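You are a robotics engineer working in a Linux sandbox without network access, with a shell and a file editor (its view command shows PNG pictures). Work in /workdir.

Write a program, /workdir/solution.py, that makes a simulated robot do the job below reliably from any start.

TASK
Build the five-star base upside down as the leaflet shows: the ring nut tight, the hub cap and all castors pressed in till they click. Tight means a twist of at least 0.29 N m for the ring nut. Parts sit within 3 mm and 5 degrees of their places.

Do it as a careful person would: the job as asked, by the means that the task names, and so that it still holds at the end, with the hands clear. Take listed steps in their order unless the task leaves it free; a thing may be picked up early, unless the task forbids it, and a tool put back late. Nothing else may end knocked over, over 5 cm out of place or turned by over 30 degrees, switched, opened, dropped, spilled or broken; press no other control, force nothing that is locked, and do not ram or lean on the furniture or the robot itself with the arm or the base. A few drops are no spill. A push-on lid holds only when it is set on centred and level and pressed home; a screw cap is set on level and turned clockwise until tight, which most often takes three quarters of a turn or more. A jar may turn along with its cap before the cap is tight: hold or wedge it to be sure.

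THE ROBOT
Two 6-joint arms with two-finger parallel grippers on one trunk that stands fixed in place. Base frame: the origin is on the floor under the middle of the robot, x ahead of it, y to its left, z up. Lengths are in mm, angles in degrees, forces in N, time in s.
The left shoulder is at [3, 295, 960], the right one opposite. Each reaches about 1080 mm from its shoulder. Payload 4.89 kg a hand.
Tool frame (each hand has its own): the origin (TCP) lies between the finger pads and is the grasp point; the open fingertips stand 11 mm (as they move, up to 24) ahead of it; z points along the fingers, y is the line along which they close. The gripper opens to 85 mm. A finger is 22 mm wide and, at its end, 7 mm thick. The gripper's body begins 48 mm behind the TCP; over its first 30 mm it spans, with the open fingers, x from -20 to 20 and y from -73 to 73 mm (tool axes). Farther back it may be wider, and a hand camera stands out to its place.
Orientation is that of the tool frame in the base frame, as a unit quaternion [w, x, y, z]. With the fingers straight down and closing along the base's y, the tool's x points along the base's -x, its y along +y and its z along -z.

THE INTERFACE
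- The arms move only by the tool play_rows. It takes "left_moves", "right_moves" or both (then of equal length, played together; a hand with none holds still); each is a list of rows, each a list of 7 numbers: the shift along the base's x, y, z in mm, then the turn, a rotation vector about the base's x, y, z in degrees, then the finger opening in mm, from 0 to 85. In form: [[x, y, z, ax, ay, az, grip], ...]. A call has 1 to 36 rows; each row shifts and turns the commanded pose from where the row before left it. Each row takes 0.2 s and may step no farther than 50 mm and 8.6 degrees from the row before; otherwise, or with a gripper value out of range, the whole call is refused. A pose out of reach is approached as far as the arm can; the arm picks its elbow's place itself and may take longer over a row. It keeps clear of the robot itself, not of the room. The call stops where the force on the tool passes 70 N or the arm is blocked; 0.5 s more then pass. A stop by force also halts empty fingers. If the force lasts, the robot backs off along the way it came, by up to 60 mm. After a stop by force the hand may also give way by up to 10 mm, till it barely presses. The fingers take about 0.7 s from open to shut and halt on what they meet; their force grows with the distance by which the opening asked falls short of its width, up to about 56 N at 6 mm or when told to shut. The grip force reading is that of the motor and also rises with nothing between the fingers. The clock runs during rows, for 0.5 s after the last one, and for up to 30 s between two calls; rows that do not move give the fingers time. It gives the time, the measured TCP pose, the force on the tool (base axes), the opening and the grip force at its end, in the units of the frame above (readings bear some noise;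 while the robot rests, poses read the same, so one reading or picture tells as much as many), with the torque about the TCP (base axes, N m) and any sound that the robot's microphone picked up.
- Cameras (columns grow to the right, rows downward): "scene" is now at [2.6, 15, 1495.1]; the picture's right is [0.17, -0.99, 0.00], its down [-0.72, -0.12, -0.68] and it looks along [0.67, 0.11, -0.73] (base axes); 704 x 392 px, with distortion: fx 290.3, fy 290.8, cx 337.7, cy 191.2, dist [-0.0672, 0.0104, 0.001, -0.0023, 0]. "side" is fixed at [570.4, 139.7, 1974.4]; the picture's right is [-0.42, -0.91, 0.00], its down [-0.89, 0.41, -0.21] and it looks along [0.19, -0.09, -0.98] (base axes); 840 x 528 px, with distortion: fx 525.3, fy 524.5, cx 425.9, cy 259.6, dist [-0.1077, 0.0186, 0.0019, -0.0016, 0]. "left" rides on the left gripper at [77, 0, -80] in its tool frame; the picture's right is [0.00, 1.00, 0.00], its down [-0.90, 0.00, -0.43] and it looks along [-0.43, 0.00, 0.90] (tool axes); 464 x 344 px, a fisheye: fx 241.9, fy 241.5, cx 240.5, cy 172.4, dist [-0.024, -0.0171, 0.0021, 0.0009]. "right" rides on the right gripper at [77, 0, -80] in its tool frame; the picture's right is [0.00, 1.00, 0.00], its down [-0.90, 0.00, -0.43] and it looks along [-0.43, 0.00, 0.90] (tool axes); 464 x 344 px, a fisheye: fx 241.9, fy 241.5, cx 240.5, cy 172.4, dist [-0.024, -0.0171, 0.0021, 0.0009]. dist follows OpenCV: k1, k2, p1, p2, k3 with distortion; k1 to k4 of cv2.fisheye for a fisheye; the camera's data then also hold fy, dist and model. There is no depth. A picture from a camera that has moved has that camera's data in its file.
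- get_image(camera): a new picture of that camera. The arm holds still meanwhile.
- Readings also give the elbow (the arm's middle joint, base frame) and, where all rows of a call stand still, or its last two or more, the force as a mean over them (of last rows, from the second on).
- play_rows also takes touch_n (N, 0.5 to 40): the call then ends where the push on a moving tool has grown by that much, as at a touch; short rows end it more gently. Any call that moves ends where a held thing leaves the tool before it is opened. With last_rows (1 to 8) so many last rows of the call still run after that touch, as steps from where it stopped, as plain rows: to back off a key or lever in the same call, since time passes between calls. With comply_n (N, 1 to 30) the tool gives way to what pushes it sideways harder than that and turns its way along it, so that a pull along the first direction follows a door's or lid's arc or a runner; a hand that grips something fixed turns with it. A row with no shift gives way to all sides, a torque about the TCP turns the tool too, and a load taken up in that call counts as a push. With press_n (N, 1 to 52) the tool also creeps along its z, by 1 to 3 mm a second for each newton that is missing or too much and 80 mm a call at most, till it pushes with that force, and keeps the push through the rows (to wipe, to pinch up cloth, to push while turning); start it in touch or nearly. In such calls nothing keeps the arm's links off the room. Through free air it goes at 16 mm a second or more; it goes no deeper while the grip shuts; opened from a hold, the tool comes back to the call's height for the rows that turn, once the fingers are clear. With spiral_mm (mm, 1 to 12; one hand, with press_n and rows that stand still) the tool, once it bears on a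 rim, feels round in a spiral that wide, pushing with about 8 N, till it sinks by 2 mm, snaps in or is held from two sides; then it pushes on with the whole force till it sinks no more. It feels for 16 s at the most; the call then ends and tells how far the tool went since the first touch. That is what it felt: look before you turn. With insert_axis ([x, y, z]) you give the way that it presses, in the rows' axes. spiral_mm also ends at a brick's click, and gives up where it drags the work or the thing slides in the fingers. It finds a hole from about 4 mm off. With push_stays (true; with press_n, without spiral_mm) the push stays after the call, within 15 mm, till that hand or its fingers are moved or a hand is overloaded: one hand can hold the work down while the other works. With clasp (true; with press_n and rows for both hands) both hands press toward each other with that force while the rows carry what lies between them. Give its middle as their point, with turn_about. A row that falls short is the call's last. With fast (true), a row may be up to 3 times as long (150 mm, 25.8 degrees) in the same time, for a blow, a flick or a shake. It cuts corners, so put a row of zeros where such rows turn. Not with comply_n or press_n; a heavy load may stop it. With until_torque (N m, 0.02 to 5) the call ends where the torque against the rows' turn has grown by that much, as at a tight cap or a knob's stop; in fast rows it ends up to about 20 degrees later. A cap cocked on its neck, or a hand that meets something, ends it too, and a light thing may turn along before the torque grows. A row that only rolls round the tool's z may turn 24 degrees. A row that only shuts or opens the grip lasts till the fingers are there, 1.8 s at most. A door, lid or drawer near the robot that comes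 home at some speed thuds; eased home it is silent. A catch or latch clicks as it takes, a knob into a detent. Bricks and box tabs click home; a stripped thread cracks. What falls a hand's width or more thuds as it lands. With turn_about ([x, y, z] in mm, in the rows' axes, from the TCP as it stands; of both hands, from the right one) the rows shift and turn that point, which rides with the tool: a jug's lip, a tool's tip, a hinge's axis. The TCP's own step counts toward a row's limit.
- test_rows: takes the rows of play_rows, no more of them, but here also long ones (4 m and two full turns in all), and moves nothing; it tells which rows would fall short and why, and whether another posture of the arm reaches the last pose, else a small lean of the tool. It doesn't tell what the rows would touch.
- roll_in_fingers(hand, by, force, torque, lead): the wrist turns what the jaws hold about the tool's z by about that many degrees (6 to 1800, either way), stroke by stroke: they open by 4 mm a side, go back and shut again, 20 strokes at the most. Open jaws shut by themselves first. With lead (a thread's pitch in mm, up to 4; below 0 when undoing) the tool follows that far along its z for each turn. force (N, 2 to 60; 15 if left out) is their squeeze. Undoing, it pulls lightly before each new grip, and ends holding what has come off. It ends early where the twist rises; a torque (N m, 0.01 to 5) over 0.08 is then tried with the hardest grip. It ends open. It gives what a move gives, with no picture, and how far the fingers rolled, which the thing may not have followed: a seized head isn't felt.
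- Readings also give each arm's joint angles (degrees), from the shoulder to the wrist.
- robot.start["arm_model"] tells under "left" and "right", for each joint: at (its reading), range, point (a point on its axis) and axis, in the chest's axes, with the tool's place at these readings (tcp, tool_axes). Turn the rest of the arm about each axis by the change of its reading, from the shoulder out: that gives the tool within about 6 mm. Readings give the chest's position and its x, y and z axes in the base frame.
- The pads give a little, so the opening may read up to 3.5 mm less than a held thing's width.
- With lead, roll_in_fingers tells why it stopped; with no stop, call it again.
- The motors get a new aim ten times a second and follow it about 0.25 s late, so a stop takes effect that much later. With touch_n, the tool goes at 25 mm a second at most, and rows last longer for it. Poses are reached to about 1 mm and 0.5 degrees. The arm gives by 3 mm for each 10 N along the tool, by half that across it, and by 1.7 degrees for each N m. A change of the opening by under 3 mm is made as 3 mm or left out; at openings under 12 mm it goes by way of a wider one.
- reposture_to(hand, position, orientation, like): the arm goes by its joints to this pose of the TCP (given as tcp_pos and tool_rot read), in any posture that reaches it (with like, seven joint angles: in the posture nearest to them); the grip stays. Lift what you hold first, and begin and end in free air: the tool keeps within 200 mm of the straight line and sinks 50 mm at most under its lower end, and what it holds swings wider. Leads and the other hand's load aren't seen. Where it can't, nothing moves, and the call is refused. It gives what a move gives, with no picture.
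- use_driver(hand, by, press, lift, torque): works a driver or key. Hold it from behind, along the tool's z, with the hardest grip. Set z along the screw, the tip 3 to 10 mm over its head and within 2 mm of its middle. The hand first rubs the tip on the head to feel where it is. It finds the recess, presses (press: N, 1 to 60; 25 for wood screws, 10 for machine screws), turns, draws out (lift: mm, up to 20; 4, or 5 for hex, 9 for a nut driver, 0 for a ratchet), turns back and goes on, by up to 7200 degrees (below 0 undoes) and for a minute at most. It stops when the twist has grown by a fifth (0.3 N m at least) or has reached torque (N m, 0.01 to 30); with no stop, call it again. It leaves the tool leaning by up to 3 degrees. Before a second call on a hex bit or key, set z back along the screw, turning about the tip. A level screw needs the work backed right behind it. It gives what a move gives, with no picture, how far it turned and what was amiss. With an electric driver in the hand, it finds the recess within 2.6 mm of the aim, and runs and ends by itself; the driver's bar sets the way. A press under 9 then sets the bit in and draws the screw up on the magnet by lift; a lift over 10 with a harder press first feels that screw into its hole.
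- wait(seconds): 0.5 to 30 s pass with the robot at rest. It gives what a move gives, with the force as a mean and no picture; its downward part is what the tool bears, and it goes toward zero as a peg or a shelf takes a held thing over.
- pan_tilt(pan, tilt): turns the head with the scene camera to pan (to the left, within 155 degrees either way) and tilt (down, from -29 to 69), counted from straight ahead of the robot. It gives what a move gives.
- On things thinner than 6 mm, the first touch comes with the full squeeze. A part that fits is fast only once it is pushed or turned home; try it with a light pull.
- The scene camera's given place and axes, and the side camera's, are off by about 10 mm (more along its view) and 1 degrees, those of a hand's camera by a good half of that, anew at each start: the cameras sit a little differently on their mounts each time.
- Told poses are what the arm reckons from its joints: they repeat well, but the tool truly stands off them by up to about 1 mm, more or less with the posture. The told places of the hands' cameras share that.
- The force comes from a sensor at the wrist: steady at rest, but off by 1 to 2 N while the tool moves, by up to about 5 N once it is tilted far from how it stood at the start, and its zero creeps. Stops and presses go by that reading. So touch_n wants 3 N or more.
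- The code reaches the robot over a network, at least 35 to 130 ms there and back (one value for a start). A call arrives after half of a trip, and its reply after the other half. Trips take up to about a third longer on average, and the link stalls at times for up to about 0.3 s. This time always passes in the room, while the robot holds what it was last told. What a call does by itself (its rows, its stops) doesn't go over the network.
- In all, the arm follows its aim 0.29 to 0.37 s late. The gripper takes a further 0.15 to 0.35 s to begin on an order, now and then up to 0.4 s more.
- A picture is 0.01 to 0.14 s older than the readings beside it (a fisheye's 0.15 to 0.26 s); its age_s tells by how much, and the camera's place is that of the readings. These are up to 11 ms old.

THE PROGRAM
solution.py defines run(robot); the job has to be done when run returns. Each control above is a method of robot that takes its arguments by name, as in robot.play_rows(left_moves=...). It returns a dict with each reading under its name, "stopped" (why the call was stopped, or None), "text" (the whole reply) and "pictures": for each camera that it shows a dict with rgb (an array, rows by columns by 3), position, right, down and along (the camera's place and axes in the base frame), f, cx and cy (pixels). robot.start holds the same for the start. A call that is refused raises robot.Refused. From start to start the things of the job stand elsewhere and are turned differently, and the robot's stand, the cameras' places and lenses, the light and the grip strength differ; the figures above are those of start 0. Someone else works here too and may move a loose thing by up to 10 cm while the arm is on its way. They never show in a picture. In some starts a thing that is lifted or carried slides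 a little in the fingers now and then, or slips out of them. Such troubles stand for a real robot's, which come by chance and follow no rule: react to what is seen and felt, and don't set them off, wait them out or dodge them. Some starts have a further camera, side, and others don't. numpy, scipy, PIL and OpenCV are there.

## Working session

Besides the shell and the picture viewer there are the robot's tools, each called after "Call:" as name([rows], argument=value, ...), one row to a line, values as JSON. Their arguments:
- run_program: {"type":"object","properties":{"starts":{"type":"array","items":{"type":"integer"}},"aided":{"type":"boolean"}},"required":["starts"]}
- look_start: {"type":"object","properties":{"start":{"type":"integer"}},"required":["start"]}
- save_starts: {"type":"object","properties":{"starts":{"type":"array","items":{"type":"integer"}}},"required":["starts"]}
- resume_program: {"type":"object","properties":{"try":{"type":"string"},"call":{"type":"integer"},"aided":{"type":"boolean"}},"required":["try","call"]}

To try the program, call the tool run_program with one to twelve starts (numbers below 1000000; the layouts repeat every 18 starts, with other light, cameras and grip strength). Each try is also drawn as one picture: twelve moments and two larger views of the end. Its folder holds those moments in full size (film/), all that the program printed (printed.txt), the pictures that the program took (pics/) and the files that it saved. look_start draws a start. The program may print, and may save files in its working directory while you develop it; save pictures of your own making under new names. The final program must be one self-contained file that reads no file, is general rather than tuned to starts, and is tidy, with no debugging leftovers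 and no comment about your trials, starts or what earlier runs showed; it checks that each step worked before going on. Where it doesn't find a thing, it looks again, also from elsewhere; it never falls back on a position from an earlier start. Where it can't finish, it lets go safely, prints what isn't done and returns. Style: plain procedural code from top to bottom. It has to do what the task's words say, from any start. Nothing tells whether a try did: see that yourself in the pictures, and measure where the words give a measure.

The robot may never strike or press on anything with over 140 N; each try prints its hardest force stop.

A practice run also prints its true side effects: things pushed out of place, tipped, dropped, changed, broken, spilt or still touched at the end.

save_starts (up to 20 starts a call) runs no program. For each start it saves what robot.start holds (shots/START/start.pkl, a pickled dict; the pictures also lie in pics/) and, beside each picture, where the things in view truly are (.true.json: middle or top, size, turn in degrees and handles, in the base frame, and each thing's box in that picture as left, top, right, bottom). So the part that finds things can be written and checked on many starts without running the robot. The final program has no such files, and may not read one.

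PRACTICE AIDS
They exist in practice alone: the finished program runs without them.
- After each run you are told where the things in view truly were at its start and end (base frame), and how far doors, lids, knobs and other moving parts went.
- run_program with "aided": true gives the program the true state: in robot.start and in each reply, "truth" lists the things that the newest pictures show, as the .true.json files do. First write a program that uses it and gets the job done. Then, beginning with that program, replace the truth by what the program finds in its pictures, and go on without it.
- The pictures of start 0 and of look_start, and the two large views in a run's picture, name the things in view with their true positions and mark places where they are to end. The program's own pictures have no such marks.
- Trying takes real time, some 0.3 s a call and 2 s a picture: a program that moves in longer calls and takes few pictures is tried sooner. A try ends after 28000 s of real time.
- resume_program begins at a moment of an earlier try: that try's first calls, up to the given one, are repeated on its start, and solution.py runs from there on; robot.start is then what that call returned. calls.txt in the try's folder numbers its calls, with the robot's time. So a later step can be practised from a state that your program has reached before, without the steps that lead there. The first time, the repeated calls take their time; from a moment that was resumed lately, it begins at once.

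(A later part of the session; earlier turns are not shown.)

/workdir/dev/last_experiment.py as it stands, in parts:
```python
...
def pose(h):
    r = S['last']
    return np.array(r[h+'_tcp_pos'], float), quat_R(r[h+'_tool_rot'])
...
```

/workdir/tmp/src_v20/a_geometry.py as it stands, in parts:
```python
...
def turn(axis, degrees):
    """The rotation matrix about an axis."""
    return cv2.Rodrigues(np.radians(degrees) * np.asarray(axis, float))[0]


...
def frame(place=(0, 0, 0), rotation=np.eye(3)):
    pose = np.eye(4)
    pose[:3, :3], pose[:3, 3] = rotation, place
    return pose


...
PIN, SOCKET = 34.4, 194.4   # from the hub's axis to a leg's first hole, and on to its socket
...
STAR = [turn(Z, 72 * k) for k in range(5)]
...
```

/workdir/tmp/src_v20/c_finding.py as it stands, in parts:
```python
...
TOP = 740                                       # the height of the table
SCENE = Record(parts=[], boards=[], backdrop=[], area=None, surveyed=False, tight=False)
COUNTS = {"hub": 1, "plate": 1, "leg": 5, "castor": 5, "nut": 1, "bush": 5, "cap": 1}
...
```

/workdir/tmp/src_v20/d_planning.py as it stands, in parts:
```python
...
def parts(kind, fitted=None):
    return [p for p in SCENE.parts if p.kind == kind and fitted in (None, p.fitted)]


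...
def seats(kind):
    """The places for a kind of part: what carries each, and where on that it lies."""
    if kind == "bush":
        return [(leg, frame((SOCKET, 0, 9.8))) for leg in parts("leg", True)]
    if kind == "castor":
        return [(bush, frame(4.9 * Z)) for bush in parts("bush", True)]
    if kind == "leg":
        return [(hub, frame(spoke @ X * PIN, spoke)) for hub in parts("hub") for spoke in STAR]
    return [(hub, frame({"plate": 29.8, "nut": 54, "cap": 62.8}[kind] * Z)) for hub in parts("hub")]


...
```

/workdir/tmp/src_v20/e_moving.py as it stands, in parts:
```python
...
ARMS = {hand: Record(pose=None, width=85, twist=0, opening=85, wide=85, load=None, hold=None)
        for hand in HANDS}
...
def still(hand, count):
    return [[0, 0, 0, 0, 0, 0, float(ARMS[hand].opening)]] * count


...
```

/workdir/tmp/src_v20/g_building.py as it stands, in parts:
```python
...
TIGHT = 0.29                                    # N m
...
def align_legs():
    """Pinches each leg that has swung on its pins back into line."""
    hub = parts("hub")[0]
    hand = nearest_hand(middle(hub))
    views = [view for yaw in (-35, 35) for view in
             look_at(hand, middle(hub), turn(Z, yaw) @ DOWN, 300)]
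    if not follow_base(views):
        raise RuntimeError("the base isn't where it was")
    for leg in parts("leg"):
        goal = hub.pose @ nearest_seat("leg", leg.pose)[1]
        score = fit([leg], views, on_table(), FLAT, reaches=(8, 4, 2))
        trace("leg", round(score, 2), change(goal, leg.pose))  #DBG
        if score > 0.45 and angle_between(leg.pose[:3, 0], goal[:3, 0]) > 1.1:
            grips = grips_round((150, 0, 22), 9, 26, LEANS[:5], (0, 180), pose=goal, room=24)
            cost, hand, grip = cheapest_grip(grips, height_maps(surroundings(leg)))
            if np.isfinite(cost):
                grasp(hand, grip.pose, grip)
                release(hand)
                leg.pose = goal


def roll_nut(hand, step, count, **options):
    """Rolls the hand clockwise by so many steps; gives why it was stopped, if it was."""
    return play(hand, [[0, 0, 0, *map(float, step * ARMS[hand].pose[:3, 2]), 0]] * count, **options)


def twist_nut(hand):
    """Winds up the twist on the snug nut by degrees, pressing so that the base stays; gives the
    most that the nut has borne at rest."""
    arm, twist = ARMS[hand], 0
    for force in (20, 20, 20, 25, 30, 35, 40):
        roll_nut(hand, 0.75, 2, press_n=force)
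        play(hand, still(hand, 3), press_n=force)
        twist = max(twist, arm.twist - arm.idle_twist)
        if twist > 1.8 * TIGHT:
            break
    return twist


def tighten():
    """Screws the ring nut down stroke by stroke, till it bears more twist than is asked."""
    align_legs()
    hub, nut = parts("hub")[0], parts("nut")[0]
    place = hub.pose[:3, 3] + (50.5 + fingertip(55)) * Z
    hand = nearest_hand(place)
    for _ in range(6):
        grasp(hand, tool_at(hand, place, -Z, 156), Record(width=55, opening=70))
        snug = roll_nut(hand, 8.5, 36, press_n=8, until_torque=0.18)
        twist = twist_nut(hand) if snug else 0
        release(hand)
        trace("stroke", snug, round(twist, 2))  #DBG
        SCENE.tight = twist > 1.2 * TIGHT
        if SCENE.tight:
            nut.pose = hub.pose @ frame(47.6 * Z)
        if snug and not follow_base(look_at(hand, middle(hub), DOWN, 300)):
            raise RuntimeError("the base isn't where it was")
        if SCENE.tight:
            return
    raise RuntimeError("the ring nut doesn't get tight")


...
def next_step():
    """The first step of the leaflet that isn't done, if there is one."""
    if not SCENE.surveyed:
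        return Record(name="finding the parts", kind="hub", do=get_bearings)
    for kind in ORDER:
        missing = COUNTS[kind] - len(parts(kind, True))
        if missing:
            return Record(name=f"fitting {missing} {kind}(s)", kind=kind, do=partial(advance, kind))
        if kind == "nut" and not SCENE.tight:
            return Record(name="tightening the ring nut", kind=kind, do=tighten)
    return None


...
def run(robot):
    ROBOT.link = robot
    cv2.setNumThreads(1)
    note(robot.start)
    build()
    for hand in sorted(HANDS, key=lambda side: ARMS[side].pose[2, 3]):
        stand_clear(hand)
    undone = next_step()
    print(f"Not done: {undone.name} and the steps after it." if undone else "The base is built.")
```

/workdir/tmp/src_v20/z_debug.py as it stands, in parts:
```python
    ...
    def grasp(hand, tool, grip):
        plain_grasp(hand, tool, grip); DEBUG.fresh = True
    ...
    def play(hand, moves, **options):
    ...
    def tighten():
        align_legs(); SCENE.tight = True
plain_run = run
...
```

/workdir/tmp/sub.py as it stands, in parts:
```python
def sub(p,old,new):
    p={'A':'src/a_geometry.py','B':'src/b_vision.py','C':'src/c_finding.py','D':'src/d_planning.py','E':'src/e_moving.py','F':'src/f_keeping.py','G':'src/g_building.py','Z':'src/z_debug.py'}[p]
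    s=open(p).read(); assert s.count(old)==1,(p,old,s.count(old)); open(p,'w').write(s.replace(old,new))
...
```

```bash
cd /workdir; for s in 72 90 70 88 78 79 86 89; do echo == $s; awk '/TRUTH stroke 2/{p=1} /TRUTH after/{exit} p' runs/028_start$s/log.txt | grep -E "press_|stroke " | grep -v TRUTH | cut -c1-135 | sed 's/the torque grew.*/STOP/; s/stopped in row.*//' | head -16; done
```

```text
== 72
 388.6 stroke None 0
 403.4    . l 36 press_=8 until_=0.18 [764.6 116.2 810.2] lean 0 roll -12 F [ 1.1 -0.4  1.2] Mz -0.24 w 54.4 STOP
 404.5    . l 2 press_=20 [764.6 116.3 810.2] lean 0 roll -12 F [-4.5  2.1 19.4] Mz 0.51 w 54.4  
 405.8    . l 3 press_=20 [764.6 116.3 810.1] lean 0 roll -12 F [-6.2  2.  20.2] Mz 0.61 w 54.4  
 408.5 stroke 
== 90
 383.9 stroke None 0
 398.8    . l 36 press_=8 until_=0.18 [763.7 115.6 811.4] lean 0 roll -9 F [-0.2  1.4  1.9] Mz -0.22 w 55.2 STOP
 400.0    . l 2 press_=20 [764.  115.5 811. ] lean 0 roll -10 F [-4.6  1.9 19.9] Mz 0.23 w 55.2  
 401.4    . l 3 press_=20 [764.  115.5 811. ] lean 0 roll -10 F [-5.8  2.3 20.2] Mz 0.2 w 55.2  
 402.6    . l 2 press_=20 [764.6 115.6 810.4] lean 0 roll -11 F [-6.   2.3 20.2] Mz 0.1 w 55.2  
 403.9    . l 3 press_=20 [764.7 115.5 810.3] lean 0 roll -11 F [-4.8  1.9 19.9] Mz 0.12 w 54.8  
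 405.2    . l 2 press_=20 [764.7 115.5 809.9] lean 1 roll -12 F [-2.1  1.4 18.8] Mz 0.19 w 54.8  
 406.5    . l 3 press_=20 [764.8 115.4 809.8] lean 1 roll -13 F [-2.3  1.5 19.7] Mz 0.15 w 54.8  
 407.8    . l 2 press_=25 [764.9 114.8 809.2] lean 1 roll -14 F [-1.7  0.  22.4] Mz 0.09 w 54.4  
 409.1    . l 3 press_=25 [764.9 114.9 809.2] lean 1 roll -14 F [-3.2  0.1 24.4] Mz 0.09 w 54.4  
 410.4    . l 2 press_=30 [764.9 115.3 808.4] lean 1 roll -15 F [-3.8  0.4 28.7] Mz 0.35 w 54.4  
 411.7    . l 3 press_=30 [765.  115.3 808.3] lean 1 roll -15 F [-4.   0.4 29.1] Mz 0.27 w 54.0  
 413.0    . l 2 press_=35 [765.4 114.8 803. ] lean 0 roll -17 F [-2.3 -0.6 24. ] Mz 0.31 w 54.0  
 414.3    . l 3 press_=35 [765.8 114.8 801.6] lean 0 roll -17 F [-5.   0.6 32.1] Mz 0.15 w 54.0  
 415.6    . l 2 press_=40 [765.9 114.4 794.4] lean 0 roll -18 F [-1.7 -0.4 27.3] Mz 0.29 w 54.0  
 416.9    . l 3 press_=40 [765.9 114.4 794.4] lean 0 roll -18 F [-5.5  1.7 41.3] Mz 0.22 w 54.0  
== 70
 378.4 stroke None 0
 392.1    . l 16 press_=8 until_=0.18 [775.2 185.6 810.9] lean 1 roll 20 F [1.8 1.2 8.8] Mz 0.06 w 54.8  
 393.4    . l 3 press_=16 [775.2 185.6 810.8] lean 1 roll 20 F [-0.7  1.4 16.7] Mz 0.06 w 54.8  
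 399.5    . l 36 press_=16 until_=0.18 [775.8 185.4 809.6] lean 1 roll -7 F [-0.6 -0.3  1.3] Mz 0.12 w 54.5 STOP
 400.7    . l 2 press_=20 [775.8 185.3 809.4] lean 1 roll -8 F [-7.7  1.4 18.9] Mz 0.2 w 54.5  
 401.9    . l 3 press_=20 [775.8 185.3 809.4] lean 1 roll -8 F [-8.4  0.7 19.7] Mz 0.15 w 54.5  
 403.1    . l 2 press_=20 [775.8 185.3 809.4] lean 1 roll -10 F [-5.5 -0.1 18.7] Mz 0.42 w 54.5  
 404.3    . l 3 press_=20 [775.8 185.3 809.4] lean 2 roll -10 F [-4.6  1.  19.7] Mz 0.19 w 54.5  
 405.4    . l 2 press_=20 [775.9 185.2 809.4] lean 2 roll -11 F [-5.8  0.8 21.4] Mz 0.61 w 54.5  
 406.8    . l 3 press_=20 [775.9 185.2 809.3] lean 2 roll -11 F [-6.   2.3 21.1] Mz 0.13 w 54.5  
 407.9    . l 2 press_=25 [775.9 185.2 809.3] lean 2 roll -12 F [-6.5  1.2 25.4] Mz 0.66 w 54.5  
 409.2    . l 3 press_=25 [776.  185.2 809.2] lean 2 roll -12 F [-5.9  0.6 23.7] Mz 0.71 w 54.5  
 412.6 stroke 
== 88
 473.9 stroke None 0
 488.3    . l 16 press_=8 until_=0.18 [782.6 186.5 810.6] lean 0 roll 21 F [-1.7  0.2  6.5] Mz 0.09 w 55.1  
 489.7    . l 3 press_=16 [782.6 186.5 810.6] lean 0 roll 20 F [-3.5  1.4 16.4] Mz 0.03 w 55.1  
 495.1    . l 36 press_=16 until_=0.18 [783.  187.1 810.4] lean 0 roll -2 F [0.2 1.8 0.7] Mz 0.08 w 55.1 STOP
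 496.5    . l 2 press_=20 [783.1 187.  810.2] lean 0 roll -3 F [-4.6  1.  18.3] Mz 0.21 w 55.1  
 497.9    . l 3 press_=20 [783.1 187.  810.2] lean 0 roll -3 F [-5.2  1.5 20.5] Mz 0.17 w 55.1  
 499.2    . l 2 press_=20 [783.4 187.  810. ] lean 0 roll -5 F [-4.7  1.4 20.4] Mz 0.16 w 55.1  
 500.6    . l 3 press_=20 [783.5 187.  810. ] lean 0 roll -5 F [-4.6  1.4 18.5] Mz 0.1 w 55.1  
 501.9    . l 2 press_=20 [783.6 186.7 809.6] lean 0 roll -6 F [-4.5  1.9 18.5] Mz 0.17 w 54.8  
 503.4    . l 3 press_=20 [783.6 186.6 809.6] lean 0 roll -6 F [-5.3  2.3 20.5] Mz 0.11 w 54.8  
 504.7    . l 2 press_=25 [784.  186.6 809.2] lean 0 roll -7 F [-5.5  0.8 22.3] Mz 0.19 w 54.4  
 506.1    . l 3 press_=25 [784.1 186.6 809.1] lean 0 roll -8 F [-3.4 -0.6 25.8] Mz 0.15 w 54.4  
 507.4    . l 2 press_=30 [784.  186.6 809.1] lean 0 roll -9 F [-4.1  0.2 29.6] Mz 0.25 w 54.4  
 508.8    . l 3 press_=30 [784.1 186.6 809.1] lean 0 roll -9 F [-4.3  0.2 29.4] Mz 0.2 w 54.4  
 510.2    . l 2 press_=35 [784.1 186.6 809.1] lean 0 roll -10 F [-6.4  0.8 34.7] Mz 0.29 w 54.4  
 511.6    . l 3 press_=35 [784.3 186.5 809. ] lean 0 roll -10 F [-6.5  0.2 34.6] Mz 0.27 w 54.4  
== 78
 376.9 stroke None 0
 390.7    . l 16 press_=8 until_=0.18 [764.  194.5 809.9] lean 0 roll 20 F [-2.8  0.6  7.9] Mz 0.05 w 55.2  
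 392.0    . l 3 press_=16 [764.4 194.6 809.8] lean 0 roll 20 F [-4.7  1.2 16.7] Mz -0.05 w 55.2  
 399.7    . l 36 press_=16 until_=0.18 [765.4 194.5 805.2] lean 0 roll -13 F [ 1.   2.7 -0.3] Mz -0.12 w 54.0 STOP
 400.8    . l 2 press_=30 [765.5 194.5 805. ] lean 0 roll -13 F [-7.3  1.9 25.2] Mz 0.29 w 54.0  
 402.1    . l 3 press_=30 [765.6 194.5 804.9] lean 0 roll -14 F [-9.2  2.3 30.4] Mz 0.27 w 54.0  
 403.2    . l 2 press_=30 [765.6 194.5 804.8] lean 0 roll -15 F [-10.1   2.6  30.5] Mz 0.43 w 54.0  
 404.5    . l 3 press_=30 [765.7 194.5 804.8] lean 0 roll -15 F [-10.    2.2  30.8] Mz 0.38 w 54.0  
 405.7    . l 2 press_=30 [765.8 194.5 804.7] lean 0 roll -16 F [-9.2  2.3 30.1] Mz 0.55 w 54.0  
 407.0    . l 3 press_=30 [765.8 194.5 804.7] lean 0 roll -16 F [-9.3  2.4 30.1] Mz 0.49 w 54.0  
 410.2 stroke 
== 79
 509.9 stroke None 0
 523.7    . l 16 press_=8 until_=0.18 [764.5 265.7 810.5] lean 0 roll 20 F [-1.4 -0.3  6.8] Mz 0.04 w 55.0  
 525.0    . l 3 press_=16 [764.5 265.7 810.5] lean 0 roll 20 F [-1.9  1.3 15.9] Mz 0.05 w 55.0  
 530.8    . l 36 press_=16 until_=0.18 [764.8 265.5 810.2] lean 1 roll -7 F [-0.3  0.6  1.2] Mz -0.14 w 54.7 STOP
 532.0    . l 2 press_=30 [764.8 265.4 810.1] lean 1 roll -8 F [-6.8  0.7 24.6] Mz 0.41 w 54.7  
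 533.2    . l 3 press_=30 [764.8 265.5 809.4] lean 1 roll -8 F [-8.5  1.2 28.8] Mz 0.45 w 54.7  
 536.4 stroke 
== 86
 481.9 stroke None 0
 496.2    . l 16 press_=8 until_=0.18 [800.2 279.  809.6] lean 0 roll 20 F [-4.2  0.4  8. ] Mz 0.06 w 54.5  
 497.6    . l 3 press_=16 [800.3 279.  809.5] lean 0 roll 20 F [-5.9  0.4 16.9] Mz 0.01 w 54.5  
 503.5    . l 36 press_=16 until_=0.18 [801.6 279.1 808.1] lean 0 roll -6 F [-2.9 -0.4  1.9] Mz -0.05 w 54.1 STOP
 504.8    . l 2 press_=30 [801.8 279.  807.9] lean 0 roll -7 F [-7.   0.8 23.7] Mz 0.22 w 54.1  
 506.2    . l 3 press_=30 [801.8 279.  807.8] lean 0 roll -7 F [-9.8  1.4 30.6] Mz 0.32 w 54.1  
 507.6    . l 2 press_=30 [801.9 279.  807.8] lean 0 roll -8 F [-9.6  1.6 31.2] Mz 0.42 w 54.1  
 509.2    . l 3 press_=30 [801.9 279.  807.7] lean 0 roll -8 F [-11.    0.9  30.9] Mz 0.18 w 54.1  
 510.5    . l 2 press_=30 [802.  279.  807.7] lean 0 roll -10 F [-10.    0.9  30.2] Mz 0.5 w 54.1  
 511.9    . l 3 press_=30 [802.1 279.  807.6] lean 0 roll -10 F [-11.3   1.2  31.9] Mz 0.39 w 54.1  
 513.2    . l 2 press_=30 [802.4 279.  807.7] lean 0 roll -11 F [-9.6 -0.1 29.5] Mz 0.66 w 54.1  
 514.6    . l 3 press_=30 [802.5 279.  807.7] lean 0 roll -11 F [-9.7  1.  29.4] Mz 0.59 w 54.1  
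 518.4 stroke 
== 89
 381.5 stroke None 0
 395.4    . l 16 press_=8 until_=0.18 [800.  209.6 810.2] lean 1 roll 20 F [-2.3  2.   6.9] Mz 0.07 w 54.4  
 396.9    . l 3 press_=16 [800.  209.6 810.2] lean 1 roll 20 F [-5.   2.8 16.7] Mz 0.07 w 54.4  
 401.9    . l 36 press_=16 until_=0.18 [800.8 209.2 809.4] lean 1 roll -7 F [0.5 0.2 2. ] Mz -0.17 w 54.4 STOP
 403.0    . l 2 press_=30 [800.8 209.3 809.2] lean 1 roll -8 F [-9.6  1.6 23.7] Mz 0.3 w 54.4  
 404.3    . l 3 press_=30 [800.9 209.2 809.2] lean 1 roll -8 F [-10.6   3.   30.4] Mz 0.34 w 54.4  
 405.6    . l 2 press_=30 [800.9 209.2 809.2] lean 1 roll -8 F [-7.8  2.7 28.3] Mz 0.47 w 54.4  
 406.9    . l 3 press_=30 [801.1 209.2 809.1] lean 1 roll -9 F [-8.8  2.8 29. ] Mz 0.5 w 54.4  
 410.0 stroke 
```

```bash
cd /workdir; python3 - <<'EOF'
import glob,re
import numpy as np
A=[]
for f in sorted(glob.glob('runs/0[12]*/log.txt')):
    L=open(f).read()
    m=re.findall(r'^\s*\S+ leg (\S+) moved \[(.*?)\] \[(.*?)\]',L,re.M)
    y=[float(x[2].split()[2]) for x in m[:5]]
    if len(y)==5: A.append(y)
    if y and max(map(abs,y))>0.95: print(f[5:-8],y,[x[0] for x in m[:5]])
A=np.array(A); print(len(A),A.mean(),A.std(),np.percentile(A,[1,5,25,50,75,95,99]))
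EOF
grep -v "   \. \|   view" runs/028_start88/log.txt | sed -n '/TRUTH hub/,/VARIANT/p' | grep -E "TRUTH|base|carrier|left [0-9-]" | grep -v choice | cut -c1-150 | tail -42
```

```text
017_start40 [0.1, 0.1, -0.1, -1.1, -0.5] ['0.87', '0.7', '0.77', '0.73', '0.81']
022_start61 [0.1, -0.2, 0.1, 0.2, 1.3] ['0.81', '0.81', '0.89', '0.79', '0.77']
028_start88 [-0.5, 0.0, -1.1, -0.9, -0.6] ['0.84', '0.84', '0.75', '0.8', '0.87']
69 0.022028985507246378 0.3234442348734691 [-0.856 -0.5   -0.2    0.     0.2    0.5    0.8  ]
 110.7 TRUTH hub | hub 785,186:-64 leg 739,730:0 leg 739,668:0 leg 739,606:0 leg 739,544:0 leg 739,482:0
 132.0 base 0.78 11 moved [-0.7 -0.4  0. ] [ 0.  -0.   0.3]
 132.0 carrier 0.78 moved [-0. -0.  0.] [ 0. -0.  0.]
 138.6 left -0.2 [-0.1 -0. ]
 143.6 base 0.89 11 moved [ 0.4 -0.   0. ] [ 0.  -0.   0.2]
 143.6 TRUTH leg | hub 785,187:-64 leg 739,730:0 leg 739,668:0 leg 739,606:0 leg 739,544:0 leg 905,246:26
 164.2 base 0.86 11 moved [-0.   1.1 -0. ] [0.  0.  0.2]
 164.2 carrier 0.66 moved [-0.1  0.   0. ] [-0.   0.  -0.1]
 170.8 left -0.4 [-0.5 -0. ]
 175.8 base 0.9 11 moved [ 0.1 -0.1 -0. ] [ 0.  0. -0.]
 175.8 TRUTH leg | hub 785,187:-64 leg 739,730:0 leg 739,668:0 leg 739,606:0 leg 878,90:-46 leg 905,246:26
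 197.2 base 0.87 11 moved [ 0.2 -1.4 -0. ] [-0.  0. -0.]
 197.2 carrier 0.68 moved [ 0.4 -0.   0. ] [-0.  -0.  -0.1]
 203.8 left -0.1 [ 1.  -0.2]
 208.8 base 0.91 11 moved [-0.1 -0.  -0. ] [-0.  0.  0.]
 208.8 TRUTH leg | hub 785,187:-64 leg 739,730:0 leg 739,668:0 leg 766,320:98 leg 878,90:-46 leg 905,246:26
 228.9 base 0.9 11 moved [ 0.7  1.6 -0. ] [0.  0.  0.1]
 228.9 carrier 0.75 moved [ 0.1  0.1 -0. ] [ 0.  -0.   0.2]
 235.5 left -0.5 [-0.1 -0. ]
 240.5 base 0.93 11 moved [ 0.1  0.1 -0. ] [ 0.  -0.  -0.1]
 240.5 TRUTH leg | hub 785,187:-64 leg 739,730:0 leg 723,67:-118 leg 766,320:98 leg 878,90:-46 leg 905,246:26
 263.2 base 0.8 11 moved [-0.6 -0.1 -0. ] [ 0.  -0.  -0.2]
 263.2 carrier 0 moved [0. 0. 0.] [0. 0. 0.]
 270.1 left -0.2 [0.6 0.2]
 275.1 base 0.78 11 moved [ 0.3 -0.6 -0. ] [ 0. -0. -0.]
 275.1 TRUTH leg | hub 785,187:-64 leg 653,210:170 leg 723,67:-118 leg 766,320:98 leg 878,90:-46 leg 905,246:26
 293.6 base 0.88 11 moved [-0.7  0.1  0. ] [ 0.  -0.   0.2]
 293.6 carrier 0.79 moved [-0.3  0.   0. ] [ 0. -0.  0.]
 318.9 left 3.5 [-0.1 -0.6]
 323.2 base 0.81 11 moved [-1.6 -0.1 -0. ] [0.  0.  0.2]
 323.2 carrier 0.85 moved [-0.5 -0.1  0. ] [ 0. -0.  0.]
 348.4 left -0.5 [-0.2 -0.3]
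 353.5 base 0.81 11 moved [ 0.5  0.1 -0. ] [ 0.  -0.  -0.3]
 353.5 TRUTH plate | hub 783,187:-63 leg 651,210:170 leg 722,68:-117 leg 765,320:97 leg 877,91:-46 leg 904,246:26
 382.3 base 0.83 11 moved [-0.3  0.4 -0. ] [ 0.  -0.   0.1]
 382.3 carrier 0.87 moved [ 0.1 -0.2  0. ] [-0.  0.  0.]
 388.2 left -0.3 [-0.2 -0.4]
 392.5 base 0.84 11 moved [ 0.4 -0.5 -0. ] [ 0.  -0.  -0.1]
 392.5 TRUTH nut | hub 783,187:-63 leg 651,210:170 leg 722,68:-117 leg 765,320:97 leg 877,91:-46 leg 904,246:26
```

```bash
cd /workdir; cat tmp/sub.py; grep -n "SCENE.tight\|tight=" src/*.py dev/mock.py; python3 - <<'EOF'
import re
def edit(path, old, new):
    s=open(path).read(); assert s.count(old)==1,(path,old,s.count(old)); open(path,'w').write(s.replace(old,new))
D,G,C,ZD='src/d_planning.py','src/g_building.py','src/c_finding.py','src/z_debug.py'
edit(D,'''    if kind == "leg":
        return [(hub, frame(spoke @ X * PIN, spoke)) for hub in parts("hub") for spoke in STAR]
''','''    if kind == "leg":       # a little ahead within its play, as the nut draws the hub round
        return [(hub, frame(spoke @ X * PIN, spoke @ turn(Z, -0.4)))
                for hub in parts("hub") for spoke in STAR]
''')
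edit(G,'goal[:3, 0]) > 1.1:','goal[:3, 0]) > 0.8:')
edit(G,'''    most that the nut has borne at rest."""
    arm, twist = ARMS[hand], 0
    for force in (20, 20, 20, 25, 30, 35, 40):
        roll_nut(hand, 0.75, 2, press_n=force)
        play(hand, still(hand, 3), press_n=force)
''','''    most that the nut has borne at rest while the fingers kept their place on it."""
    arm, twist, height = ARMS[hand], 0, ARMS[hand].pose[2, 3]
    for force in (20, 20, 20, 20, 25, 25, 30):
        roll_nut(hand, 0.75, 2, press_n=force)
        play(hand, still(hand, 3), press_n=force)
        if arm.pose[2, 3] < height - 6:
            break
''')
edit(G,'''    for _ in range(6):
        grasp(hand, tool_at''','''    for margin in (1.5, 1.5, 1.5, 1.5, 1.5, 1.2, 1.2):
        grasp(hand, tool_at''')
edit(G,'''        SCENE.tight = twist > 1.2 * TIGHT
        if SCENE.tight:
            nut.pose = hub.pose @ frame(47.6 * Z)
''','''        if twist > margin * TIGHT:
            SCENE.twist, nut.pose = twist, hub.pose @ frame(47.6 * Z)
''')
edit(G,'''        if SCENE.tight:
            return
''','''        if SCENE.twist > TIGHT:
            return
''')
edit(G,'kind == "nut" and not SCENE.tight:','kind == "nut" and SCENE.twist <= TIGHT:')
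edit(G,'''    undone = next_step()
    print(f"Not done: {undone.name} and the steps after it." if undone else "The base is built.")
''','''    if undone := next_step():
        print(f"Not done: {undone.name} and the steps after it.")
    else:
        print(f"The base is built; the ring nut has borne a twist of {SCENE.twist:.2f} N m.")
''')
edit(C,'tight=False','twist=0')
edit(ZD,'SCENE.tight = True','SCENE.twist = 1')
EOF
grep -n "SCENE.tight\|tight=" src/*.py dev/mock.py; diff -r tmp/src_v20 src; head -30 dev/mock.py
```

```text
def sub(p,old,new):
    p={'A':'src/a_geometry.py','B':'src/b_vision.py','C':'src/c_finding.py','D':'src/d_planning.py','E':'src/e_moving.py','F':'src/f_keeping.py','G':'src/g_building.py','Z':'src/z_debug.py'}[p]
    s=open(p).read(); assert s.count(old)==1,(p,old,s.count(old)); open(p,'w').write(s.replace(old,new))
def between(p,start,end,new):
    p={'A':'src/a_geometry.py','B':'src/b_vision.py','C':'src/c_finding.py','D':'src/d_planning.py','E':'src/e_moving.py','F':'src/f_keeping.py','G':'src/g_building.py','Z':'src/z_debug.py'}[p]
    s=open(p).read(); assert s.count(start)==1,(start,s.count(start)); i=s.index(start); j=s.index(end,i); open(p,'w').write(s[:i]+new+s[j:])
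src/c_finding.py:4:SCENE = Record(parts=[], boards=[], backdrop=[], area=None, surveyed=False, tight=False)
src/g_building.py:282:        SCENE.tight = twist > 1.2 * TIGHT
src/g_building.py:283:        if SCENE.tight:
src/g_building.py:287:        if SCENE.tight:
src/g_building.py:315:        if kind == "nut" and not SCENE.tight:
src/z_debug.py:123:        align_legs(); SCENE.tight = True
diff -r tmp/src_v20/c_finding.py src/c_finding.py
4c4
< SCENE = Record(parts=[], boards=[], backdrop=[], area=None, surveyed=False, tight=False)
---
> SCENE = Record(parts=[], boards=[], backdrop=[], area=None, surveyed=False, twist=0)
diff -r tmp/src_v20/d_planning.py src/d_planning.py
348,349c348,350
<     if kind == "leg":
<         return [(hub, frame(spoke @ X * PIN, spoke)) for hub in parts("hub") for spoke in STAR]
---
>     if kind == "leg":       # a little ahead within its play, as the nut draws the hub round
>         return [(hub, frame(spoke @ X * PIN, spoke @ turn(Z, -0.4)))
>                 for hub in parts("hub") for spoke in STAR]
diff -r tmp/src_v20/g_building.py src/g_building.py
243c243
<         if score > 0.45 and angle_between(leg.pose[:3, 0], goal[:3, 0]) > 1.1:
---
>         if score > 0.45 and angle_between(leg.pose[:3, 0], goal[:3, 0]) > 0.8:
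259,261c259,261
<     most that the nut has borne at rest."""
<     arm, twist = ARMS[hand], 0
<     for force in (20, 20, 20, 25, 30, 35, 40):
---
>     most that the nut has borne at rest while the fingers kept their place on it."""
>     arm, twist, height = ARMS[hand], 0, ARMS[hand].pose[2, 3]
>     for force in (20, 20, 20, 20, 25, 25, 30):
263a264,265
>         if arm.pose[2, 3] < height - 6:
>             break
276c278
<     for _ in range(6):
---
>     for margin in (1.5, 1.5, 1.5, 1.5, 1.5, 1.2, 1.2):
282,284c284,285
<         SCENE.tight = twist > 1.2 * TIGHT
<         if SCENE.tight:
<             nut.pose = hub.pose @ frame(47.6 * Z)
---
>         if twist > margin * TIGHT:
>             SCENE.twist, nut.pose = twist, hub.pose @ frame(47.6 * Z)
287c288
<         if SCENE.tight:
---
>         if SCENE.twist > TIGHT:
315c316
<         if kind == "nut" and not SCENE.tight:
---
>         if kind == "nut" and SCENE.twist <= TIGHT:
361,362c362,365
<     undone = next_step()
<     print(f"Not done: {undone.name} and the steps after it." if undone else "The base is built.")
---
>     if undone := next_step():
>         print(f"Not done: {undone.name} and the steps after it.")
>     else:
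>         print(f"The base is built; the ring nut has borne a twist of {SCENE.twist:.2f} N m.")
diff -r tmp/src_v20/z_debug.py src/z_debug.py
123c123
<         align_legs(); SCENE.tight = True
---
>         align_legs(); SCENE.twist = 1
"""kinematic mock: python3 dev/mock.py START  (runs in tmp/mockSTART)"""
import os,sys
exec(open('/workdir/dev/off.py').read())
S=int(sys.argv[1]); opts=sys.argv[2:]
V=survey_views(S); find_furniture(V)
W=[thing(k,p) for k,p in pickle.load(open(f'/workdir/tmp/parts{S}.pkl','rb'))]
for p in W:
    if p.kind!='castor': p.pose=at_rest(p).pose
B=list(SCENE.boards); FRONT=SCENE.area[0,0]; v0=V[0]
rng=np.random.default_rng(S); TM={h:frame(rng.normal(0,3,3),turn(rng.normal(0,.35,3),1)) for h in HANDS}
uu,vv=np.meshgrid(np.arange(464),np.arange(344)); d=(np.stack([uu,vv],-1).reshape(-1,2)-v0.centre)/v0.focus; b=length(d); a=b.copy()
for _ in range(8): a=b/(1+a**2*np.polyval(v0.bend[::-1],a**2))
RAYS=np.c_[d/(b[:,None]+1e-9)*np.sin(a)[:,None],np.cos(a)]
CAM=frame((77,0,-80),np.array([[0,1,0],[-0.9028,0,-0.4302],[-0.4302,0,0.9028]]).T)
COL=np.array([(190,165,140),(105,75,50),(30,30,30),(95,95,95),(150,150,150),(110,110,110),(170,170,170),(55,55,55),(4,4,4),(215,210,200),(190,70,20),(40,40,40)],float)
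class Robot:
    class Refused(Exception): pass
    def __init__(s):
        s.p={'left':frame((559,45,1024),DOWN),'right':frame((490,-418,1028),DOWN)}; s.w={h:85. for h in HANDS}; s.held={h:None for h in HANDS}; s.t=0; s.nut=0; s.M=0; s.picks=0; s.start=s.reply(None,'')
    def reply(s,stop,text):
        r=dict(t=s.t,stopped=stop,text=text)
        for h in HANDS:
            q=Rot.from_matrix(s.p[h][:3,:3]).as_quat(); r.update({h+'_tcp_pos':s.p[h][:3,3].round(1).tolist(),h+'_tool_rot':np.r_[q[3],q[:3]].round(3).tolist(),h+'_gripper_width':s.w[h],h+'_ft_force':[0,0,0],h+'_moment':[0,0,s.M]})
        return r
    def floor(s,it):
        hub=[p for p in W if p.kind=='hub'][0]; k=it.kind
        seats={'leg':[hub.pose@frame(r@X*PIN,r) for r in STAR],'plate':[hub.pose@frame(29.8*Z)],'nut':[hub.pose@frame((54-6.4*min(s.nut,1090)/1090)*Z)],'cap':[hub.pose@frame(62.8*Z)],
               'bush':[p.pose@frame((SOCKET,0,9.8)) for p in W if p.kind=='leg'],'castor':[p.pose@frame(4.9*Z) for p in W if p.kind=='bush']}.get(k,[])
        pt=apply(it.pose,STEM*(k=='castor'))
        for se in seats:
```

```bash
cd /workdir; ls; ls src; diff -r tmp/src_v20 src
```

```text
__pycache__
dev
pics
runs
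shots
solution.py
src
start0
tmp
a_geometry.py
b_vision.py
c_finding.py
d_planning.py
e_moving.py
f_keeping.py
g_building.py
z_debug.py
diff -r tmp/src_v20/c_finding.py src/c_finding.py
4c4
< SCENE = Record(parts=[], boards=[], backdrop=[], area=None, surveyed=False, tight=False)
---
> SCENE = Record(parts=[], boards=[], backdrop=[], area=None, surveyed=False, twist=0)
diff -r tmp/src_v20/d_planning.py src/d_planning.py
348,349c348,350
<     if kind == "leg":
<         return [(hub, frame(spoke @ X * PIN, spoke)) for hub in parts("hub") for spoke in STAR]
---
>     if kind == "leg":       # a little ahead within its play, as the nut draws the hub round
>         return [(hub, frame(spoke @ X * PIN, spoke @ turn(Z, -0.4)))
>                 for hub in parts("hub") for spoke in STAR]
diff -r tmp/src_v20/g_building.py src/g_building.py
243c243
<         if score > 0.45 and angle_between(leg.pose[:3, 0], goal[:3, 0]) > 1.1:
---
>         if score > 0.45 and angle_between(leg.pose[:3, 0], goal[:3, 0]) > 0.8:
259,261c259,261
<     most that the nut has borne at rest."""
<     arm, twist = ARMS[hand], 0
<     for force in (20, 20, 20, 25, 30, 35, 40):
---
>     most that the nut has borne at rest while the fingers kept their place on it."""
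>     arm, twist, height = ARMS[hand], 0, ARMS[hand].pose[2, 3]
>     for force in (20, 20, 20, 20, 25, 25, 30):
263a264,265
>         if arm.pose[2, 3] < height - 6:
>             break
276c278
<     for _ in range(6):
---
>     for margin in (1.5, 1.5, 1.5, 1.5, 1.5, 1.2, 1.2):
282,284c284,285
<         SCENE.tight = twist > 1.2 * TIGHT
<         if SCENE.tight:
<             nut.pose = hub.pose @ frame(47.6 * Z)
---
>         if twist > margin * TIGHT:
>             SCENE.twist, nut.pose = twist, hub.pose @ frame(47.6 * Z)
287c288
<         if SCENE.tight:
---
>         if SCENE.twist > TIGHT:
315c316
<         if kind == "nut" and not SCENE.tight:
---
>         if kind == "nut" and SCENE.twist <= TIGHT:
361,362c362,365
<     undone = next_step()
<     print(f"Not done: {undone.name} and the steps after it." if undone else "The base is built.")
---
>     if undone := next_step():
>         print(f"Not done: {undone.name} and the steps after it.")
>     else:
>         print(f"The base is built; the ring nut has borne a twist of {SCENE.twist:.2f} N m.")
diff -r tmp/src_v20/z_debug.py src/z_debug.py
123c123
<         align_legs(); SCENE.tight = True
---
>         align_legs(); SCENE.twist = 1
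```

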